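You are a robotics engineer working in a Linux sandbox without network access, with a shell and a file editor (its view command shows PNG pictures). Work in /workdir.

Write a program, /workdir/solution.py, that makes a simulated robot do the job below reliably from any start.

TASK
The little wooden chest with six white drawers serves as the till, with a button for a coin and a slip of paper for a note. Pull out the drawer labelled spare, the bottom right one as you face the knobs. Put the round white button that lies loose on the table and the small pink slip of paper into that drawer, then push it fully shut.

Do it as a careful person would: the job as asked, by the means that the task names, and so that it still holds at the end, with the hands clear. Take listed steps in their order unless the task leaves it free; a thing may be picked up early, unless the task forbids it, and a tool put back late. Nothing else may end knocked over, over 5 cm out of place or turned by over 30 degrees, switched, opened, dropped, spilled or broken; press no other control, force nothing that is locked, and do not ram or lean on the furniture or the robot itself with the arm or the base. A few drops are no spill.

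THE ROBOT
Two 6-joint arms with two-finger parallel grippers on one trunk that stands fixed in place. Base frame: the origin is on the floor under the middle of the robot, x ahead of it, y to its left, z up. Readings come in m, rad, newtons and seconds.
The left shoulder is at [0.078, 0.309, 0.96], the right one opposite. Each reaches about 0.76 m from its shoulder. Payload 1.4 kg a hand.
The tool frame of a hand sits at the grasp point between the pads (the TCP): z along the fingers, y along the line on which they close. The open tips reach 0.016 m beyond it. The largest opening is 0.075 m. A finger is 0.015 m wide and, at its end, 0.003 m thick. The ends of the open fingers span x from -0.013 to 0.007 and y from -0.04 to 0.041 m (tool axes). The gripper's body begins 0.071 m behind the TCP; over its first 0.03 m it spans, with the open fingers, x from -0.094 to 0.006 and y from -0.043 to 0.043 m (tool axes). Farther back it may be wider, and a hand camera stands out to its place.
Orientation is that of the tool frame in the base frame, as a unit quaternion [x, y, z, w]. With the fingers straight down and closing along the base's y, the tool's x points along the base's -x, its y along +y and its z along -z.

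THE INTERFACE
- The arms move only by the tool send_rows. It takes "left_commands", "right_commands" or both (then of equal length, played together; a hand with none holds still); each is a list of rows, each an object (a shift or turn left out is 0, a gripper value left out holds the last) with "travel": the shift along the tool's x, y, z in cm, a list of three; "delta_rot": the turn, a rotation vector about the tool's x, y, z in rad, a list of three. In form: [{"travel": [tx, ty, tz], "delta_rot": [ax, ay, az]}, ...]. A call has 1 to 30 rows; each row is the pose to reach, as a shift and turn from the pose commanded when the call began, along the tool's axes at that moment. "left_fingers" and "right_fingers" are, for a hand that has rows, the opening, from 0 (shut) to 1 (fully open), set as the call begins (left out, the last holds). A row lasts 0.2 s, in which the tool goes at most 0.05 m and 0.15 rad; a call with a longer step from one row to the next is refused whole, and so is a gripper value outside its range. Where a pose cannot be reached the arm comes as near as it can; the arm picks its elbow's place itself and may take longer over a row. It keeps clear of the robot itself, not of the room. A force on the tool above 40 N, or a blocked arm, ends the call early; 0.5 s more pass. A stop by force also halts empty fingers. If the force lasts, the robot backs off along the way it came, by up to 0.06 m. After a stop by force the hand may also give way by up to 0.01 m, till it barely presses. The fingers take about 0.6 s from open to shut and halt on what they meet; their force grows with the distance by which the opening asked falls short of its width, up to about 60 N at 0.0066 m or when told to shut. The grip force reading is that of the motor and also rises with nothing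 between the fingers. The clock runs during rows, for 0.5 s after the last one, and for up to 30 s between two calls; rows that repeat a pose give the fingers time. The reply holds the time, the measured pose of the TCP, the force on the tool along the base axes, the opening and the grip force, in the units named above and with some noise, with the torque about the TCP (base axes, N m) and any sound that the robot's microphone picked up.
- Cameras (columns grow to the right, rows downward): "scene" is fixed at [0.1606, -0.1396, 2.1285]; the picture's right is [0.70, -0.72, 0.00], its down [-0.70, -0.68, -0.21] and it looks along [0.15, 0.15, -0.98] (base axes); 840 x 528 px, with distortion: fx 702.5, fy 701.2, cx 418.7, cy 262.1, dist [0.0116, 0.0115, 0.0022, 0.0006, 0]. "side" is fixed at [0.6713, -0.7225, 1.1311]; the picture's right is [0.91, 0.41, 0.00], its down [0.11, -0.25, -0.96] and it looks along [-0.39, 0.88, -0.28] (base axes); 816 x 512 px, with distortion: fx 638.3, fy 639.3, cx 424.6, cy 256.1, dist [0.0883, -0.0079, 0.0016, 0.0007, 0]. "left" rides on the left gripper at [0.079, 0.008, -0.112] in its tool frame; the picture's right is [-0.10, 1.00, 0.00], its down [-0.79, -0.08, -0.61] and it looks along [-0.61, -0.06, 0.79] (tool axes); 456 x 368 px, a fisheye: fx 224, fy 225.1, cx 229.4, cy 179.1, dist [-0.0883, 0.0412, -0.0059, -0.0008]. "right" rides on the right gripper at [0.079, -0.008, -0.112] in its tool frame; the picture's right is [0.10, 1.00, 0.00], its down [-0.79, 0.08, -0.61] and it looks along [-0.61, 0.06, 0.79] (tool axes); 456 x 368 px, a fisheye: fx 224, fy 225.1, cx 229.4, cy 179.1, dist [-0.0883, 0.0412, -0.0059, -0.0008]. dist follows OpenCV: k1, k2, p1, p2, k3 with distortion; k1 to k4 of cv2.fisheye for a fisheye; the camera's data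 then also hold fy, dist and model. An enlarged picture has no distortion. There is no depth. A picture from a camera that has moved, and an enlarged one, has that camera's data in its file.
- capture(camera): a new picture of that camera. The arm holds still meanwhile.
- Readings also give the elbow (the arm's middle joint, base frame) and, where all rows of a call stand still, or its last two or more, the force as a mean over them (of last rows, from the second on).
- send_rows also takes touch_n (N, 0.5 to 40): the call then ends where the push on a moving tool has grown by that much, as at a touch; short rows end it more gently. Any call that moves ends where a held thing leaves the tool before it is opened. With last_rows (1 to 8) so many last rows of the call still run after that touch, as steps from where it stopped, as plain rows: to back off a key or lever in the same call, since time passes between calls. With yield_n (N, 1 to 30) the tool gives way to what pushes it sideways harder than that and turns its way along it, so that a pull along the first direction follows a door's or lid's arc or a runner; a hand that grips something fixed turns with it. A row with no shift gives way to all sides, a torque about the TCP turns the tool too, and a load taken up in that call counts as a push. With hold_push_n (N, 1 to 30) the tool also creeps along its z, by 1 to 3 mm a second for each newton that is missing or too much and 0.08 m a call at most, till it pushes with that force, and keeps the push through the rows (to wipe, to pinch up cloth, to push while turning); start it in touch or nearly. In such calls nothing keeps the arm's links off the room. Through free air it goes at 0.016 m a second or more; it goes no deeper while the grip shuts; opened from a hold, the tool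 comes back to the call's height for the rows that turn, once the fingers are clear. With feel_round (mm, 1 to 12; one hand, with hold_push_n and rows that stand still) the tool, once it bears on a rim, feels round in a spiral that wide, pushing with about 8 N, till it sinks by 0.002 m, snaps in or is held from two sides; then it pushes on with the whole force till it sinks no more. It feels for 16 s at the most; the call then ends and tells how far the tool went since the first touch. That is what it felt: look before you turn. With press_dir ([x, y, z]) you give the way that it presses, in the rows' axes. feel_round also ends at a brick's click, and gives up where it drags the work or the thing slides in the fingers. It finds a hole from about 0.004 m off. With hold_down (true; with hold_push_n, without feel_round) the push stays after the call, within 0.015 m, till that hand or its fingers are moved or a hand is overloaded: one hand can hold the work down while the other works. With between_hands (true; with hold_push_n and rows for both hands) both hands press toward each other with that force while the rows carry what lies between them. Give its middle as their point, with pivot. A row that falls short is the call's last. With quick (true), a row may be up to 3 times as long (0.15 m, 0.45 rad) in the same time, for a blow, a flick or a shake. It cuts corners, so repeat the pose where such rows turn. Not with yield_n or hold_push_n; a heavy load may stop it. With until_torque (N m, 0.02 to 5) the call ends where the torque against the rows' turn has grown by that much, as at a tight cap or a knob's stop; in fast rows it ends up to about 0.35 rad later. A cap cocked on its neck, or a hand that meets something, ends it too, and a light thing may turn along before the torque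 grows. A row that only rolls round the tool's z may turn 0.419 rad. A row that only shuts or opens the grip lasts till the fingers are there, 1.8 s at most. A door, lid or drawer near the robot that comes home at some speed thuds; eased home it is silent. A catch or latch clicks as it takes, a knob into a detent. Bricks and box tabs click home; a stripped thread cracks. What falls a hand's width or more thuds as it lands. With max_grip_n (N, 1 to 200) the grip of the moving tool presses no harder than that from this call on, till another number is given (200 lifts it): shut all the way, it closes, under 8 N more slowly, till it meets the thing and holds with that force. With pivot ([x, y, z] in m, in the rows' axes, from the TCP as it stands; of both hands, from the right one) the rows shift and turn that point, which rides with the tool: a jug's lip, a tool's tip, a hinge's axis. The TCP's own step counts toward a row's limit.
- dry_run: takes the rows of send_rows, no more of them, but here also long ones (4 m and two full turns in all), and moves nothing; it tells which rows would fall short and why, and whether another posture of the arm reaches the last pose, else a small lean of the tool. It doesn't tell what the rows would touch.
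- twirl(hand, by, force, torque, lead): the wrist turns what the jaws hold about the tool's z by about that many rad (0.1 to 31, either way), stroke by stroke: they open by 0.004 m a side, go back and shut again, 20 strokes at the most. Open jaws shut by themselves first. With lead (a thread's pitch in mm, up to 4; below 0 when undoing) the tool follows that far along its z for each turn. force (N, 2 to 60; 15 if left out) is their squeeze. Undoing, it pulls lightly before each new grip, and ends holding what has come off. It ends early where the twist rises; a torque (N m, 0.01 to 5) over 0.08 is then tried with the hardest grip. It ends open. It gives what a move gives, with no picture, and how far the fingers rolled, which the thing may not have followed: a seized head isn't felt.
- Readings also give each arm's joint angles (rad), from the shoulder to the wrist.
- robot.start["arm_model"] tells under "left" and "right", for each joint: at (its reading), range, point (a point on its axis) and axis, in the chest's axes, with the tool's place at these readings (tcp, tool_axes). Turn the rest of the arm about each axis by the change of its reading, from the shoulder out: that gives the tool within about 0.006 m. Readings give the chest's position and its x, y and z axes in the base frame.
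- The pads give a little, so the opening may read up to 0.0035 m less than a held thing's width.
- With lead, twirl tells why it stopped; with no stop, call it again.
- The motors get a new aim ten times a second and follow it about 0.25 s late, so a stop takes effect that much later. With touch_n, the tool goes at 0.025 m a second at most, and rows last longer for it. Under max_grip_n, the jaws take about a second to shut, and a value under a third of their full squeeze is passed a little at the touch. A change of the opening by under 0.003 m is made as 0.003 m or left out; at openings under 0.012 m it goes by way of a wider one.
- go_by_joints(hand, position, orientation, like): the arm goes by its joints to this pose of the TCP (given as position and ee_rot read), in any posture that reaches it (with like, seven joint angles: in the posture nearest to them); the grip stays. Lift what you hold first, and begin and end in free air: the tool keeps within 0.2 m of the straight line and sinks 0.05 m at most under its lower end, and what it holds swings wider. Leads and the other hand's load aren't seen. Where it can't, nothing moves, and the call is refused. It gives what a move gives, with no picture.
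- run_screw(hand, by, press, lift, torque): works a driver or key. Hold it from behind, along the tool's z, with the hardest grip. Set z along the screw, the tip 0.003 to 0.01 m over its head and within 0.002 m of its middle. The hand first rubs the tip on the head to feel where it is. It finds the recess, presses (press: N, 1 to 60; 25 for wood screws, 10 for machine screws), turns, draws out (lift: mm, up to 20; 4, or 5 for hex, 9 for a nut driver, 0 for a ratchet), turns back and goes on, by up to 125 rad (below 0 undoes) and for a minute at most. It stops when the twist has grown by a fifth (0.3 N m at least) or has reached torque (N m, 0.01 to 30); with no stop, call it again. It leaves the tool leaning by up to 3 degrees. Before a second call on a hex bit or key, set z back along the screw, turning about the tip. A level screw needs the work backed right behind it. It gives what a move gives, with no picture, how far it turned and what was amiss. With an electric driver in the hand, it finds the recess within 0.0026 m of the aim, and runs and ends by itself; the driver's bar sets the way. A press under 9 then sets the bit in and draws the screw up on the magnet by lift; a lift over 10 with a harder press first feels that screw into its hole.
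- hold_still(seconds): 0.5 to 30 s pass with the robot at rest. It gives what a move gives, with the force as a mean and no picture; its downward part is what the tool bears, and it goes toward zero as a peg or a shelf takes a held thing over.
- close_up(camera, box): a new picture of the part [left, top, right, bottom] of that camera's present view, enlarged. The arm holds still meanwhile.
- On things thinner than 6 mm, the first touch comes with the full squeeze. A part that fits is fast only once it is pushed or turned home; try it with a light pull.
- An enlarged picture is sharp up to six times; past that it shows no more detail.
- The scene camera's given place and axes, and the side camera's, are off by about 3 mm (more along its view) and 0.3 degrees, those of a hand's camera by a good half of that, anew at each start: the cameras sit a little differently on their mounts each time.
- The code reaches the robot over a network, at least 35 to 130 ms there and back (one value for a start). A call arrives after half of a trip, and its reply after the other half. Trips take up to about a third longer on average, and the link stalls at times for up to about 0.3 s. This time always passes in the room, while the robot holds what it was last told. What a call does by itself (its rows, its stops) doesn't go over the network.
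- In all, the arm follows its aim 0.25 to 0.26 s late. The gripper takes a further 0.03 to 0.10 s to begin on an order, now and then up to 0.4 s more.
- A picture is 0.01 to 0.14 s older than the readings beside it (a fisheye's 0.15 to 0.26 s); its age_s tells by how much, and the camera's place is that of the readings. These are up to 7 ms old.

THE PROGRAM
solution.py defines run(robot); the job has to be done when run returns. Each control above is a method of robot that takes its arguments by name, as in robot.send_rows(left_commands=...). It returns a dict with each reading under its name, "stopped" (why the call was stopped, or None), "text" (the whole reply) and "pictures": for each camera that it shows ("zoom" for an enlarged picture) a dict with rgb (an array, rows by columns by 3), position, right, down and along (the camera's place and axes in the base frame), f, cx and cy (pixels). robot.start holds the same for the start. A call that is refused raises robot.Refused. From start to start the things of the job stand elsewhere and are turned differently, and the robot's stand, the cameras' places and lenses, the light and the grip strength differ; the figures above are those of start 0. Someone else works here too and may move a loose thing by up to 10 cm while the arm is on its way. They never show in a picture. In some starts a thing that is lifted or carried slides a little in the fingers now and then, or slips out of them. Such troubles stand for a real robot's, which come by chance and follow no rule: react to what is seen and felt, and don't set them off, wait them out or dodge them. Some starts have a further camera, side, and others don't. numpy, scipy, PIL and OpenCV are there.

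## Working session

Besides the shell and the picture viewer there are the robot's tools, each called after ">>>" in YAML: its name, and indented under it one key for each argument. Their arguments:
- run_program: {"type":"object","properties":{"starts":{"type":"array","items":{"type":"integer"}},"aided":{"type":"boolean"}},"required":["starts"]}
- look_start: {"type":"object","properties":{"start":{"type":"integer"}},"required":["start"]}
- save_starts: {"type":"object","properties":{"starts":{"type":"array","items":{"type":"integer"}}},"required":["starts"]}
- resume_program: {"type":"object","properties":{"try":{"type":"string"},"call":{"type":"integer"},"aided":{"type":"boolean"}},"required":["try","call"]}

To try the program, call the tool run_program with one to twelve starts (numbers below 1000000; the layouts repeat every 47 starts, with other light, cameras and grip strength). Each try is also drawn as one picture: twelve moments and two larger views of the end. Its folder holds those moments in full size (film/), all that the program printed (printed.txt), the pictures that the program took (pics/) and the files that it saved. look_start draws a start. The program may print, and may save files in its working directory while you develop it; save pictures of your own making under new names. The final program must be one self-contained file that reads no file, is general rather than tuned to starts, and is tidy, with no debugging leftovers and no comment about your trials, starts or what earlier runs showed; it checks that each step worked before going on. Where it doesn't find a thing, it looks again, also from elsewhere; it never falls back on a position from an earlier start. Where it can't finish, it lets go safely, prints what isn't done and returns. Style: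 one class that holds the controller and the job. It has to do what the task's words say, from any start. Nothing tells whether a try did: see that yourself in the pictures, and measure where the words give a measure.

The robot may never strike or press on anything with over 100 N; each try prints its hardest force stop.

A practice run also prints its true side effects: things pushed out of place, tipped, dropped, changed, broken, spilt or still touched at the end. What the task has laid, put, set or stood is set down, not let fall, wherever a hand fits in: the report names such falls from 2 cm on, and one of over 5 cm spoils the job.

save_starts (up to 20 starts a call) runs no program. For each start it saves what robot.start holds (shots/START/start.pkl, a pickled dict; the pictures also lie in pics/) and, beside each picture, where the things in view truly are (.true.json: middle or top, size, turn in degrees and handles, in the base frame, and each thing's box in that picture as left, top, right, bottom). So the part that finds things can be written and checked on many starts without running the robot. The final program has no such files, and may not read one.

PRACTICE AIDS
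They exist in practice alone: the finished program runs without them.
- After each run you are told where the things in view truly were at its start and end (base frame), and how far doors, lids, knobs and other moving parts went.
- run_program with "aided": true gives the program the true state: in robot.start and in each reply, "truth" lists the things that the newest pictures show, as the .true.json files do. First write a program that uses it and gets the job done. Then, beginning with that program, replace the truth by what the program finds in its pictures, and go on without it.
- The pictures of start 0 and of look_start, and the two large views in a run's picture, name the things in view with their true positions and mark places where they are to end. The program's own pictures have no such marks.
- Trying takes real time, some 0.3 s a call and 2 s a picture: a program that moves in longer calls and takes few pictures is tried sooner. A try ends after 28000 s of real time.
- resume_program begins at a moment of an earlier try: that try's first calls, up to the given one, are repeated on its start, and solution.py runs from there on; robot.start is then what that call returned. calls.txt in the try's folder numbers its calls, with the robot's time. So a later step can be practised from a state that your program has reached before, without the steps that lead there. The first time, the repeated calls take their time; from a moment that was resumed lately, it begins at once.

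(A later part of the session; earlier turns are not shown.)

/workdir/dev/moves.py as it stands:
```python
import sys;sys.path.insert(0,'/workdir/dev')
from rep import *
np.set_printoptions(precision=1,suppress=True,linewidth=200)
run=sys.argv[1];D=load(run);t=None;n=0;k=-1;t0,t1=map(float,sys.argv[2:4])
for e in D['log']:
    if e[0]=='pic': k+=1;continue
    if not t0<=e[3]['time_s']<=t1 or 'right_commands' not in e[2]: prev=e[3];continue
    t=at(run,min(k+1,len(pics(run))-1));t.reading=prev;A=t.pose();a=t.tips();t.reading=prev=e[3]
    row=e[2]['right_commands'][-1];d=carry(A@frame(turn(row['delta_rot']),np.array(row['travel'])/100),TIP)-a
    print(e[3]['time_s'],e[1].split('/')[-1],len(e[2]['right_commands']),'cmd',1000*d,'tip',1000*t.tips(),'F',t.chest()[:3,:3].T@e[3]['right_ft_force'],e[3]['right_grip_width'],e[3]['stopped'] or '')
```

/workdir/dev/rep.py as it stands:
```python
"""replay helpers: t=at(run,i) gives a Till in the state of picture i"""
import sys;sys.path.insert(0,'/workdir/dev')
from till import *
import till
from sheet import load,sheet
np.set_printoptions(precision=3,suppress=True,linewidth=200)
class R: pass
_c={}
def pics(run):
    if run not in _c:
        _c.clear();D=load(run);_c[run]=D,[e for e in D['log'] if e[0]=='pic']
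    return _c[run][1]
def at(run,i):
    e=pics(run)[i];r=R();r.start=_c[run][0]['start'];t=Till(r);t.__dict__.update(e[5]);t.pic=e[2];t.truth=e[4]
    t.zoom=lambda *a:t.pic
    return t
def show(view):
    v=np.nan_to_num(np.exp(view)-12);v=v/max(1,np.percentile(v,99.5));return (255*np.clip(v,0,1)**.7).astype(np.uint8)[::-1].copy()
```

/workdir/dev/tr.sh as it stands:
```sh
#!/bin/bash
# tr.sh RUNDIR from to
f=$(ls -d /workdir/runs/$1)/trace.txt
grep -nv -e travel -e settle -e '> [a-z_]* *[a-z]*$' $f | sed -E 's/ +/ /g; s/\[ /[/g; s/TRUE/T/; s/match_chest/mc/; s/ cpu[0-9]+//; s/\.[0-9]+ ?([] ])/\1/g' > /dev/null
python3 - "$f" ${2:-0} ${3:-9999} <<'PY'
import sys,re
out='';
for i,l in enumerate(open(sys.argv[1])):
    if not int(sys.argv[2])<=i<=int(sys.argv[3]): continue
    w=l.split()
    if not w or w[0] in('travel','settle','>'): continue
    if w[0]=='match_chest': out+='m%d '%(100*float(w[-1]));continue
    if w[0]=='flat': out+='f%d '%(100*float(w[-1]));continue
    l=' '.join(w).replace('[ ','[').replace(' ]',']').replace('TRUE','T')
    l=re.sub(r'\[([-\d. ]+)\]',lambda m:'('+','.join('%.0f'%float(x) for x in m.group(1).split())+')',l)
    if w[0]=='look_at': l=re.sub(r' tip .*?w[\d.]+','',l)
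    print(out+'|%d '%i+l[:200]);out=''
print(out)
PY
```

>>> run_program:
  starts: [11,3,24,46]
  aided: true

```text
start 11: the program ran to its end; ended at 416 s after 351 calls; force stops 0; side effects: none; picture: runs/014_start11/film.png
truly, at the start (base frame, m): spare drawer middle [0.495, 0.065, 0.782], slid to 0.0 (shut 0.0, open 0.095); button middle [0.433, 0.027, 0.762], turned -133.0 degrees; pink offcut of collage paper middle [0.311, 0.071, 0.761], its own corners [[0.312, 0.042, 0.76], [0.337, 0.085, 0.76], [0.311, 0.1, 0.76], [0.286, 0.057, 0.76]], 100% lying open; buds drawer middle [0.348, 0.212, 0.838], slid to 0.0 (shut 0.0, open 0.095); blossoms drawer middle [0.421, 0.138, 0.838], slid to 0.0 (shut 0.0, open 0.095); trim chest middle [0.435, 0.152, 0.819], turned -45.0 degrees; glue sticks drawer middle [0.348, 0.212, 0.782], slid to 0.0 (shut 0.0, open 0.095); cameos drawer middle [0.421, 0.138, 0.782], slid to 0.0 (shut 0.0, open 0.095); buttons drawer middle [0.495, 0.065, 0.838], slid to 0.0 (shut 0.0, open 0.095); pearl-trimmed dress form middle [0.616, 0.35, 0.872], turned -57.0 degrees; peach-rose dress form middle [0.539, 0.396, 0.779], turned -38.0 degrees; white paper rose middle [0.662, 0.053, 0.772], turned -180.0 degrees; kraft paper sheet middle [0.57, 0.414, 0.761], its own corners [[0.253, 0.433, 0.76], [0.599, 0.087, 0.76], [0.896, 0.385, 0.76], [0.552, 0.73, 0.76]], 100% lying open
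truly, at the end (base frame, m): spare drawer middle [0.495, 0.065, 0.782], slid to -0.0 (shut 0.0, open 0.095); button middle [0.493, 0.064, 0.773], turned 3.0 degrees; pink offcut of collage paper middle [0.512, 0.066, 0.774], its own corners [[0.505, 0.038, 0.774], [0.54, 0.073, 0.771], [0.519, 0.094, 0.772], [0.484, 0.059, 0.775]], 100% lying open; buttons drawer middle [0.495, 0.065, 0.838], slid to 0.0 (shut 0.0, open 0.095); blossoms drawer middle [0.421, 0.138, 0.838], slid to 0.0 (shut 0.0, open 0.095); cameos drawer middle [0.421, 0.138, 0.782], slid to 0.0 (shut 0.0, open 0.095); trim chest middle [0.435, 0.152, 0.819], turned -45.0 degrees; papered torso middle [0.206, 0.553, 0.766], turned -45.0 degrees; white paper rose middle [0.662, 0.053, 0.772], turned -180.0 degrees; brown offcut of collage paper middle [0.318, 0.58, 0.761], its own corners [[0.299, 0.558, 0.76], [0.346, 0.573, 0.76], [0.338, 0.601, 0.76], [0.29, 0.587, 0.76]], 100% lying open; white paper rose middle [0.696, 0.019, 0.772], turned -82.0 degrees; buds drawer middle [0.348, 0.212, 0.838], slid to 0.0 (shut 0.0, open 0.095); green rose tray middle [0.697, 0.053, 0.767], turned -45.0 degrees; white torso middle [0.153, 0.606, 0.766], turned -45.0 degrees; pearl flourish middle [0.266, 0.646, 0.762], turned -45.0 degrees; white paper rose middle [0.697, 0.088, 0.772], turned -126.0 degrees
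truly, parts that move: spare drawer slides from 0 (shut) to 95 (open) mm: 0 at the start, 0 to 95 on the way, -0 at the end; buds drawer slides from 0 (shut) to 95 (open) mm: 0 at the start, 0 to 0 on the way, 0 at the end; blossoms drawer slides from 0 (shut) to 95 (open) mm: 0 at the start, 0 to 0 on the way, 0 at the end; glue sticks drawer slides from 0 (shut) to 95 (open) mm: 0 at the start, 0 to 0 on the way, 0 at the end; cameos drawer slides from 0 (shut) to 95 (open) mm: 0 at the start, 0 to 0 on the way, 0 at the end; buttons drawer slides from 0 (shut) to 95 (open) mm: 0 at the start, 0 to 0 on the way, 0 at the end
The button and the slip are in the drawer, and it is shut.

start 3: the program ran to its end; ended at 194 s after 164 calls; force stops 0; side effects: none; picture: runs/014_start3/film.png
truly, at the start (base frame, m): spare drawer middle [0.459, 0.03, 0.782], slid to 0.0 (shut 0.0, open 0.095); button middle [0.317, -0.1, 0.762], turned 160.0 degrees; pink offcut of collage paper middle [0.276, 0.035, 0.761], its own corners [[0.276, 0.006, 0.76], [0.301, 0.05, 0.76], [0.275, 0.065, 0.76], [0.25, 0.021, 0.76]], 100% lying open; brown offcut of collage paper middle [0.283, 0.545, 0.761], its own corners [[0.263, 0.523, 0.76], [0.311, 0.538, 0.76], [0.302, 0.566, 0.76], [0.254, 0.552, 0.76]], 100% lying open; papered torso middle [0.171, 0.517, 0.766], turned -45.0 degrees; buds drawer middle [0.312, 0.177, 0.838], slid to 0.0 (shut 0.0, open 0.095); pearl flourish middle [0.23, 0.611, 0.762], turned -45.0 degrees; buttons drawer middle [0.459, 0.03, 0.838], slid to 0.0 (shut 0.0, open 0.095); white torso middle [0.118, 0.57, 0.766], turned -45.0 degrees; pearl flourish middle [0.201, 0.64, 0.762], turned -45.0 degrees; peach-rose dress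 form middle [0.503, 0.361, 0.779], turned -38.0 degrees; blossoms drawer middle [0.386, 0.103, 0.838], slid to 0.0 (shut 0.0, open 0.095); glue sticks drawer middle [0.312, 0.177, 0.782], slid to 0.0 (shut 0.0, open 0.095); flourish card middle [0.187, 0.654, 0.76], turned -45.0 degrees; pearl-trimmed dress form middle [0.581, 0.315, 0.872], turned -57.0 degrees; rhinestone flourish middle [0.172, 0.669, 0.762], turned -45.0 degrees
truly, at the end (base frame, m): spare drawer middle [0.459, 0.03, 0.782], slid to 0.0 (shut 0.0, open 0.095); button middle [0.453, 0.024, 0.773], turned 179.0 degrees; pink offcut of collage paper middle [0.475, 0.031, 0.773], its own corners [[0.468, 0.003, 0.774], [0.503, 0.038, 0.771], [0.483, 0.059, 0.771], [0.447, 0.025, 0.775]], 100% lying open; buttons drawer middle [0.459, 0.03, 0.838], slid to 0.0 (shut 0.0, open 0.095); blossoms drawer middle [0.386, 0.103, 0.838], slid to 0.0 (shut 0.0, open 0.095); cameos drawer middle [0.386, 0.103, 0.782], slid to 0.0 (shut 0.0, open 0.095); trim chest middle [0.399, 0.117, 0.819], turned -45.0 degrees; brown offcut of collage paper middle [0.283, 0.545, 0.761], its own corners [[0.263, 0.523, 0.76], [0.311, 0.538, 0.76], [0.302, 0.566, 0.76], [0.254, 0.552, 0.76]], 100% lying open; white paper rose middle [0.627, 0.018, 0.772], turned -180.0 degrees; papered torso middle [0.171, 0.517, 0.766], turned -45.0 degrees; white paper rose middle [0.66, -0.016, 0.772], turned -82.0 degrees; green rose tray middle [0.661, 0.018, 0.767], turned -45.0 degrees; buds drawer middle [0.312, 0.177, 0.838], slid to 0.0 (shut 0.0, open 0.095); pearl flourish middle [0.23, 0.611, 0.762], turned -45.0 degrees; white paper rose middle [0.661, 0.053, 0.772], turned -126.0 degrees; white torso middle [0.118, 0.57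, 0.766], turned -45.0 degrees
truly, parts that move: spare drawer slides from 0 (shut) to 95 (open) mm: 0 at the start, 0 to 92.8 on the way, 0 at the end; buds drawer slides from 0 (shut) to 95 (open) mm: 0 at the start, 0 to 0 on the way, 0 at the end; buttons drawer slides from 0 (shut) to 95 (open) mm: 0 at the start, 0 to 0 on the way, 0 at the end; blossoms drawer slides from 0 (shut) to 95 (open) mm: 0 at the start, 0 to 0 on the way, 0 at the end; glue sticks drawer slides from 0 (shut) to 95 (open) mm: 0 at the start, 0 to 0 on the way, 0 at the end; cameos drawer slides from 0 (shut) to 95 (open) mm: 0 at the start, 0 to 0 on the way, 0 at the end
The button and the slip are in the drawer, and it is shut.

start 24: the program ran to its end; ended at 253 s after 210 calls; force stops 0; side effects: none; picture: runs/014_start24/film.png
truly, at the start (base frame, m): spare drawer middle [0.459, 0.03, 0.782], slid to 0.0 (shut 0.0, open 0.095); button middle [0.352, -0.049, 0.762], turned -34.0 degrees; pink offcut of collage paper middle [0.276, 0.035, 0.761], its own corners [[0.276, 0.006, 0.76], [0.301, 0.05, 0.76], [0.275, 0.065, 0.76], [0.25, 0.021, 0.76]], 100% lying open; buds drawer middle [0.312, 0.177, 0.838], slid to 0.0 (shut 0.0, open 0.095); blossoms drawer middle [0.386, 0.103, 0.838], slid to 0.0 (shut 0.0, open 0.095); trim chest middle [0.399, 0.117, 0.819], turned -45.0 degrees; glue sticks drawer middle [0.312, 0.177, 0.782], slid to 0.0 (shut 0.0, open 0.095); cameos drawer middle [0.386, 0.103, 0.782], slid to 0.0 (shut 0.0, open 0.095); buttons drawer middle [0.459, 0.03, 0.838], slid to 0.0 (shut 0.0, open 0.095); pearl-trimmed dress form middle [0.581, 0.315, 0.872], turned -57.0 degrees; peach-rose dress form middle [0.503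, 0.361, 0.779], turned -38.0 degrees; white paper rose middle [0.627, 0.018, 0.772], turned -180.0 degrees
truly, at the end (base frame, m): spare drawer middle [0.459, 0.03, 0.782], slid to 0.0 (shut 0.0, open 0.095); button middle [0.455, 0.025, 0.773], turned -7.0 degrees; pink offcut of collage paper middle [0.474, 0.026, 0.774], its own corners [[0.468, -0.003, 0.773], [0.502, 0.033, 0.771], [0.481, 0.054, 0.772], [0.446, 0.018, 0.776]], 100% lying open; buttons drawer middle [0.459, 0.03, 0.838], slid to 0.0 (shut 0.0, open 0.095); blossoms drawer middle [0.386, 0.103, 0.838], slid to 0.0 (shut 0.0, open 0.095); cameos drawer middle [0.386, 0.103, 0.782], slid to 0.0 (shut 0.0, open 0.095); trim chest middle [0.399, 0.117, 0.819], turned -45.0 degrees; brown offcut of collage paper middle [0.283, 0.545, 0.761], its own corners [[0.263, 0.523, 0.76], [0.311, 0.538, 0.76], [0.302, 0.566, 0.76], [0.254, 0.552, 0.76]], 100% lying open; papered torso middle [0.171, 0.517, 0.766], turned -45.0 degrees; white paper rose middle [0.627, 0.018, 0.772], turned -180.0 degrees; white paper rose middle [0.66, -0.016, 0.772], turned -82.0 degrees; pearl flourish middle [0.23, 0.611, 0.762], turned -45.0 degrees; green rose tray middle [0.661, 0.018, 0.767], turned -45.0 degrees; white torso middle [0.118, 0.57, 0.766], turned -45.0 degrees; white paper rose middle [0.661, 0.053, 0.772], turned -126.0 degrees; buds drawer middle [0.312, 0.177, 0.838], slid to 0.0 (shut 0.0, open 0.095)
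truly, parts that move: spare drawer slides from 0 (shut) to 95 (open) mm: 0 at the start, 0 to 95 on the way, 0 at the end; buds drawer slides from 0 (shut) to 95 (open) mm: 0 at the start, 0 to 0 on the way, 0 at the end; blossoms drawer slides from 0 (shut) to 95 (open) mm: 0 at the start, 0 to 0 on the way, 0 at the end; glue sticks drawer slides from 0 (shut) to 95 (open) mm: 0 at the start, 0 to 0 on the way, 0 at the end; cameos drawer slides from 0 (shut) to 95 (open) mm: 0 at the start, 0 to 0 on the way, 0 at the end; buttons drawer slides from 0 (shut) to 95 (open) mm: 0 at the start, 0 to 0 on the way, 0 at the end
The button and the slip are in the drawer, and it is shut.

start 46: the program ran to its end; ended at 235 s after 187 calls; force stops 0; side effects: trim chest was pushed out of place; picture: runs/014_start46/film.png
truly, at the start (base frame, m): spare drawer middle [0.424, 0.065, 0.782], slid to 0.0 (shut 0.0, open 0.095); button middle [0.534, -0.002, 0.762], turned 154.0 degrees; pink offcut of collage paper middle [0.24, 0.071, 0.761], its own corners [[0.241, 0.042, 0.76], [0.266, 0.085, 0.76], [0.24, 0.1, 0.76], [0.215, 0.057, 0.76]], 100% lying open; blossoms drawer middle [0.351, 0.138, 0.838], slid to 0.0 (shut 0.0, open 0.095); buds drawer middle [0.277, 0.212, 0.838], slid to 0.0 (shut 0.0, open 0.095); trim chest middle [0.364, 0.152, 0.819], turned -45.0 degrees; buttons drawer middle [0.424, 0.065, 0.838], slid to 0.0 (shut 0.0, open 0.095); cameos drawer middle [0.351, 0.138, 0.782], slid to 0.0 (shut 0.0, open 0.095); glue sticks drawer middle [0.277, 0.212, 0.782], slid to 0.0 (shut 0.0, open 0.095); pearl-trimmed dress form middle [0.546, 0.35, 0.872], turned -57.0 degrees; peach-rose dress form middle [0.468,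 0.396, 0.779], turned -38.0 degrees; white paper rose middle [0.592, 0.053, 0.772], turned -180.0 degrees; kraft paper sheet middle [0.499, 0.414, 0.761], its own corners [[0.183, 0.433, 0.76], [0.528, 0.087, 0.76], [0.826, 0.385, 0.76], [0.481, 0.73, 0.76]], 100% lying open; white paper rose middle [0.626, 0.088, 0.772], turned -126.0 degrees; green rose tray middle [0.626, 0.053, 0.767], turned -45.0 degrees; white paper rose middle [0.625, 0.019, 0.772], turned -82.0 degrees
truly, at the end (base frame, m): spare drawer middle [0.267, 0.058, 0.782], slid to 0.0948 (shut 0.0, open 0.095); button middle [0.362, -0.001, 0.762], turned 145.0 degrees; inside of the spare drawer top [0.269, 0.059, 0.77], turned -57.0 degrees; pink offcut of collage paper middle [0.365, -0.005, 0.763], its own corners [[0.358, -0.033, 0.762], [0.393, 0.002, 0.762], [0.371, 0.023, 0.763], [0.336, -0.012, 0.763]], 100% lying open; buds drawer middle [0.233, 0.283, 0.838], slid to 0.0001 (shut 0.0, open 0.095); buttons drawer middle [0.344, 0.107, 0.838], slid to 0.0035 (shut 0.0, open 0.095); glue sticks drawer middle [0.232, 0.283, 0.782], slid to 0.0009 (shut 0.0, open 0.095); brown offcut of collage paper middle [0.247, 0.58, 0.761], its own corners [[0.228, 0.558, 0.76], [0.276, 0.573, 0.76], [0.267, 0.601, 0.76], [0.219, 0.587, 0.76]], 100% lying open; white paper rose middle [0.592, 0.053, 0.772], turned -180.0 degrees; white paper rose middle [0.625, 0.019, 0.772], turned -82.0 degrees; papered torso middle [0.136, 0.553, 0.766], turned -45.0 degrees; blossoms drawer middle [0.288, 0.195, 0.838], slid to 0.0022 (shut 0.0, open 0.095); trim chest middle [0.306, 0.207, 0.819], turned -57.0 degrees; peach-rose dress form middle [0.464, 0.406, 0.779], turned -47.0 degrees; green rose tray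 middle [0.626, 0.053, 0.767], turned -45.0 degrees; pearl-trimmed dress form middle [0.543, 0.35, 0.872], turned -62.0 degrees
truly, parts that move: spare drawer slides from 0 (shut) to 95 (open) mm: 0 at the start, 0 to 95 on the way, 94.8 at the end; blossoms drawer slides from 0 (shut) to 95 (open) mm: 0 at the start, 0 to 2.2 on the way, 2.2 at the end; buds drawer slides from 0 (shut) to 95 (open) mm: 0 at the start, 0 to 0.1 on the way, 0.1 at the end; buttons drawer slides from 0 (shut) to 95 (open) mm: 0 at the start, 0 to 3.5 on the way, 3.5 at the end; cameos drawer slides from 0 (shut) to 95 (open) mm: 0 at the start, 0 to 5.1 on the way, 5.1 at the end; glue sticks drawer slides from 0 (shut) to 95 (open) mm: 0 at the start, 0 to 0.9 on the way, 0.9 at the end
Stopped: the drawer cannot be seen
The button and the slip are in the drawer, and it is shut.
```

```bash
cd /workdir; dev/tr.sh 014_start46 | cut -c1-190 | tail -32
```

```text
m80 f99 f96 f100 |32 look_at slip (-132,-80,1833) -> (-134,-80,1833) [34/17 t34] T b(125,76,2) s(-134,-80,1) d0
m81 f91 f98 |38 look_at slip (-134,-80,1833) -> (-135,-80,1833) [38/19 t40] T b(125,76,2) s(-134,-80,1) d0
|40 relax (0,0,12) -> None [64/19 t73 tip (182,-107,9) h152 p32 w13.6]
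m0 f99 f100 |45 look_at slip (190,-115,-0) -> (189,-117,1806) [68/21 t76] T b(125,76,2) s(189,-115,1) d0
|46 slide slip L12 -> True [68/21 t76 tip (200,-114,56) h150 p32 w13.6] cpu2
|47 lay_out -> None [68/21 t76 tip (200,-114,56) h150 p32 w13.6] cpu5
m93 |53 grip 0 -> None [78/22 t90 tip (-1,-14,25) h120 p70 w14.4]
|54 grip 0.026 -> None [81/22 t96 tip (-2,-112,21) h120 p69 w26.4]
|55 relax (14,-24,10) -> None [82/22 t98 tip (11,-134,24) h119 p69 w26.4]
m97 |58 measure_drawer -> 0.0955 [87/24 t104 tip (82,-92,86) h126 p30 w75.0] T b(125,76,2) s(189,-115,1) d95
|59 pull_drawer -> None [87/24 t104 tip (82,-92,86) h126 p30 w75.0] cpu1
m80 f98 f99 |65 look_at button (125,75,0) -> (126,75,0) [92/26 t110] T b(125,76,2) s(189,-115,1) d95
|67 grip 0 -> None [98/26 t117 tip (127,79,5) h100 p25 w20.6]
|68 relax (0,0,25) -> None [99/26 t118 tip (126,76,26) h100 p25 w20.6]
|69 take_button -> True [99/26 t118 tip (126,76,26) h100 p25 w20.6] cpu0
m26 |74 grip 0.027 -> None [112/27 t135 tip (-4,-48,16) h91 p35 w26.0]
|75 lay_down L13 (20,25,30,35) -> None [114/27 t138 tip (-9,-53,65) h94 p33 w26.4] cpu1
m26 f99 |80 in_drawer button -> True [118/29 t141 tip (-2,-10,163) h91 p22 w75.0] T b(3,-45,2) s(189,-115,1) d95 cpu1
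m0 f99 f100 |87 look_at slip (189,-117,1806) -> (190,-118,1806) [122/31 t145] T b(3,-45,2) s(189,-115,1) d95
|89 relax (0,0,12) -> None [134/31 t159 tip (196,-140,6) h106 p11 w14.0]
m44 f100 f100 |94 look_at slip (200,-151,-0) -> (198,-153,1597) [138/33 t161] T b(3,-45,2) s(197,-149,0) d95
|95 slide slip L2 -> True [138/33 t161 tip (202,-143,61) h104 p12 w14.0] cpu1
|96 take_slip -> True [138/33 t161 tip (202,-143,61) h104 p12 w14.0] cpu1
m14 |102 grip 0 -> None [151/34 t179 tip (198,-162,3) h90 p72 w1.6]
|103 relax (0,-5,40) -> None [152/34 t181 tip (198,-167,42) h90 p72 w1.6]
|104 take_slip -> True [152/34 t181 tip (198,-167,42) h90 p72 w1.6] cpu0
m29 |109 grip 0.01 -> None [161/35 t193 tip (10,-58,32) h90 p25 w10.4]
|110 lay_down L20 (25,32) -> None [163/35 t197 tip (10,-57,102) h90 p25 w10.4] cpu1
m30 f100 |115 in_drawer slip -> True [168/37 t203 tip (1,-7,158) h90 p21 w75.0] T b(3,-45,2) s(8,-46,3) d95 cpu1
m35 m17 m25 |124 grip 0.075 -> None [186/40 t233 tip (98,-60,128) h134 p25 w75.0]
|125 edge -0.15999999999999998 stowed {'slip', 'button'}
```

View /workdir/runs/014_start46/film.png

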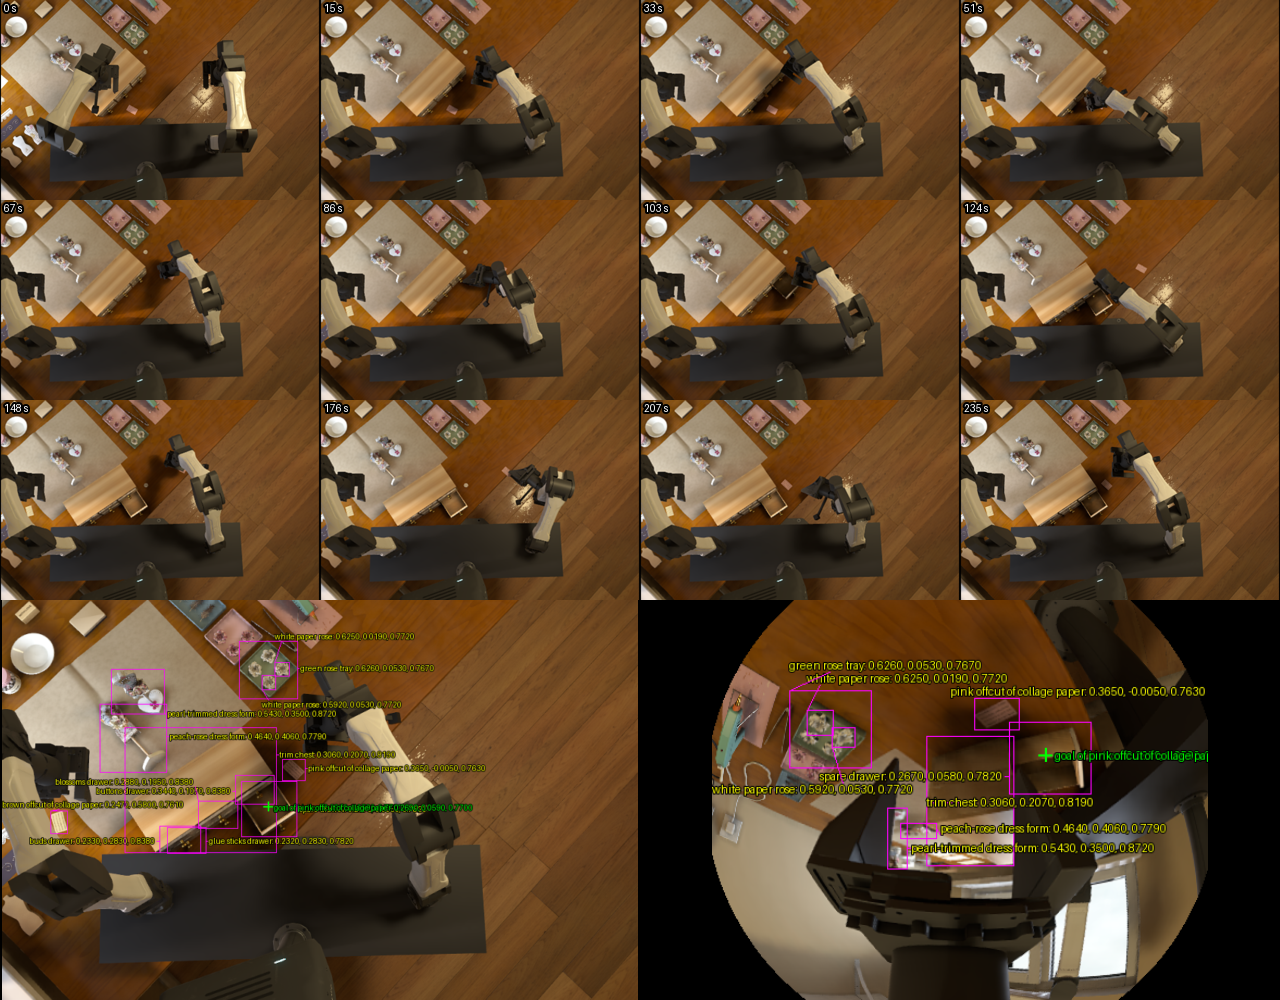

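```bash
cd /workdir; dev/tr.sh 014_start11 | grep -v -e relax -e 'grip ' | sed -E 's/\[[0-9]+\/[0-9]+ //; s/ cpu[0-9]+//' | cut -c1-135 | head -40; grep -h '!' runs/014*/trace.txt
```

```text
|1 fit_fingers True
m76 m81 m96 |8 find_chest -> None t15 tip (85,-92,85) h126 p29 w75.0]
m82 m87 |14 find_edge -> None t21 tip (60,-83,130) h134 p14 w75.0]
m76 f100 f99 f100 |21 look_at button (-16,-26,0) -> (-16,-26,0) t24] T b(-17,-25,2) s(-134,-80,1) d0
f97 f96 f99 |25 look_at slip (-132,-80,1833) -> (-134,-80,1833) t24] T b(-17,-25,2) s(-134,-80,1) d0
m88 f100 f100 |31 look_at button (-16,-26,0) -> (-17,-27,0) t33] T b(-17,-25,2) s(-134,-80,1) d0
m89 f40 |37 look_at button (-15,-75,-4) -> None t47] T b(-16,-22,2) s(-134,-80,1) d0
|38 slide button L2 -> True t47 tip (-23,-97,58) h88 p46 w0.0]
m76 f97 f97 f97 |44 look_at button (-14,-24,0) -> (-16,-23,0) t52] T b(-16,-22,2) s(-134,-80,1) d0
m90 f100 f100 |50 look_at button (-16,-23,0) -> (-16,-23,0) t61] T b(-16,-22,2) s(-134,-80,1) d0
m90 f41 |56 look_at button (-16,-75,-4) -> None t75] T b(-17,-20,2) s(-134,-80,1) d0
|57 slide button L2 -> True t75 tip (-22,-97,57) h88 p46 w0.0]
m76 f92 f93 f91 |63 look_at button (-16,-22,0) -> (-17,-20,0) t80] T b(-17,-20,2) s(-134,-80,1) d0
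m89 f100 f100 |69 look_at button (-17,-20,0) -> (-16,-21,0) t88] T b(-17,-20,2) s(-134,-80,1) d0
m90 f43 |75 look_at button (-16,-77,-4) -> None t105] T b(-18,-38,2) s(-134,-80,1) d-0
|76 slide button L2 -> True t105 tip (-23,-95,58) h88 p46 w0.0]
m77 f100 f100 f100 |82 look_at button (-16,-38,0) -> (-18,-37,0) t110] T b(-18,-38,2) s(-134,-80,1) d-0
m77 f100 f100 |88 look_at button (-18,-37,0) -> (-17,-38,0) t116] T b(-18,-38,2) s(-134,-80,1) d-0
m86 f100 f100 |95 look_at button (-18,-76,-0) -> (-19,-74,0) t130] T b(-20,-72,2) s(-134,-80,1) d-0
|96 slide button L2 -> True t130 tip (-23,-85,66) h105 p31 w0.0]
m89 f100 f100 |102 look_at button (-19,-74,0) -> (-22,-72,0) t138] T b(-20,-72,2) s(-134,-80,1) d-0
m0 f46 |108 look_at button (159,-35,5) -> None t164] T b(35,-89,2) s(-134,-80,1) d-0
|109 slide button L8 -> True t164 tip (154,-35,66) h11 p22 w0.0]
m78 f100 f100 f100 |115 look_at button (36,-88,0) -> (36,-88,0) t169] T b(35,-89,2) s(-134,-80,1) d-0
m88 f100 f100 |121 look_at button (36,-88,0) -> (35,-88,0) t174] T b(35,-89,2) s(-134,-80,1) d-0
m0 f50 |127 look_at button (163,-32,-3) -> None t198] T b(72,-75,2) s(-134,-80,1) d-0
|128 slide button L8 -> True t198 tip (160,-37,59) h31 p12 w0.0]
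m77 f100 f100 f100 |134 look_at button (74,-74,0) -> (73,-74,0) t202] T b(72,-75,2) s(-134,-80,1) d-0
m84 f100 f100 |140 look_at button (73,-74,0) -> (72,-74,0) t207] T b(72,-75,2) s(-134,-80,1) d-0
m87 f100 f100 |147 look_at button (159,-36,0) -> (149,-40,0) t226] T b(148,-41,2) s(-134,-80,1) d-0
|148 slide button L8 -> True t226 tip (159,-36,72) h51 p12 w0.0]
m98 f97 f100 |154 look_at slip (-134,-80,1833) -> (-135,-79,1833) t232] T b(148,-41,2) s(-134,-80,1) d-0
m83 f99 f100 |161 look_at slip (190,-116,-0) -> (184,-116,1833) t267] T b(148,-41,2) s(184,-116,1) d-0
|162 slide slip L4 -> True t267 tip (192,-121,60) h100 p32 w14.0]
|163 lay_out -> None t267 tip (192,-121,60) h100 p32 w14.0]
m97 |174 measure_drawer -> 0.0955 t294 tip (83,-94,86) h125 p30 w75.0] T b(148,-41,2) s(184,-116,1) d95
|175 pull_drawer -> None t294 tip (83,-94,86) h125 p30 w75.0]
m40 f100 f100 |181 look_at button (149,-40,0) -> (151,-43,0) t297] T b(148,-41,2) s(184,-116,1) d95
|185 take_button -> True t306 tip (148,-42,17) h113 p15 w20.8]
|191 lay_down L13 (20,25,30,35) -> None t323 tip (0,-48,72) h90 p35 w26.8]
```

```bash
cd /workdir; python3 dev/moves.py 14_11 33 46 | cut -c1-100;  python3 dev/moves.py 14_11 140 156 | cut -c1-100
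```

```text
34.9 settle 2 cmd [ -1.2  22.7 -18.4] tip [-24.2 -32.4  11.2] F [ 0.1 -0.4  1.5] 0.0 
35.7 settle 1 cmd [0.8 3.2 1.2] tip [-25.1 -28.2  11.4] F [ 0.2 -2.5  1.7] 0.0 
36.5 settle 1 cmd [ 1.9 -1.   1. ] tip [-24.1 -28.4  11.9] F [-1.4 -0.9 -0.2] 0.0 
37.3 settle 1 cmd [ 0.8 -0.8  0.5] tip [-23.9 -28.9  11. ] F [-0.6 -1.1 -0.5] 0.0 
38.8 slide 4 cmd [ 1.2  5.4 -8.3] tip [-23.7 -22.4   6.9] F [ 0.3 -2.8  3.1] 0.0 
39.6 slide 1 cmd [ 0.9 -1.2 -3.8] tip [-22.6 -21.4   6.6] F [-0.3 -2.3  3.4] 0.0 
40.8 slide 3 cmd [  0.1 -17.6  -0.4] tip [-21.6 -35.3   3.5] F [-0.7  3.4  0.3] 0.0 
42.2 slide 4 cmd [ -0.7 -20.1  -3.5] tip [-22.1 -51.8   3.1] F [-0.4  4.2 -2.4] 0.0 
43.6 slide 4 cmd [ -0.  -20.2  -0.9] tip [-21.1 -72.2   3. ] F [ 0.7  1.  -0.1] 0.0 
45.1 relax 4 cmd [ 1.2 10.3 19.7] tip [-19.4 -74.1  10.4] F [-0.   0.1 -2.4] 0.0 
140.5 settle 1 cmd [ 0.3 -0.5 -0.9] tip [-17.6 -71.4  13.1] F [-0.2 -4.7  0.6] 0.0 
141.3 settle 1 cmd [ 0.3 -0.6  1.5] tip [-17.6 -72.   10.8] F [-0.4  5.2 -0.7] 0.0 
142.1 settle 1 cmd [ 0.2 -0.   3.8] tip [-17.3 -73.3  10.8] F [-0.8  8.  -2. ] 0.0 
143.3 slide 3 cmd [ 2.8  1.9 -7.7] tip [-15.4 -70.6   9.6] F [-0.5  1.1 -0.1] 0.0 
144.1 slide 1 cmd [ 1.  -0.8 -1.6] tip [-14.4 -71.    9. ] F [-0.8  2.2  1. ] 0.0 
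145.6 slide 4 cmd [17.3 -7.1 -0.5] tip [  0.2 -73.9   7.6] F [-1.1  6.4  0.8] 0.0 
147.0 slide 4 cmd [ 17.6 -10.   -1.3] tip [ 17.7 -81.6   7.3] F [-1.8  6.2  0.7] 0.0 
148.2 slide 3 cmd [15.6 -2.4 -0.3] tip [ 33.6 -86.5   6.6] F [-0.8 -0.6  2.7] 0.0 
149.4 slide 3 cmd [15.4  2.5 -0.5] tip [ 51.9 -91.5   6.9] F [-1.1 -5.   0.4] 0.0 
150.6 slide 3 cmd [12.7  7.5  0.5] tip [ 64.6 -83.6   6.2] F [-1.5 -4.5  0.1] 0.0 
151.8 slide 3 cmd [15.9 -0.4 -0.4] tip [ 81.4 -85.5   5.9] F [-1.  -1.3  1.2] 0.0 
153.0 slide 3 cmd [14.8  1.5 -0. ] tip [ 95.9 -85.8   5.2] F [-1.6 -8.   0.7] 0.0 
154.4 slide 4 cmd [14.  11.7 -0.4] tip [109.4 -72.2   4.2] F [-2.3 -5.9  0.2] 0.0 
155.7 slide 3 cmd [14.5  8.1 -0.8] tip [125.4 -63.2   5.1] F [ -3.6 -10.1   2. ] 0.0 
```

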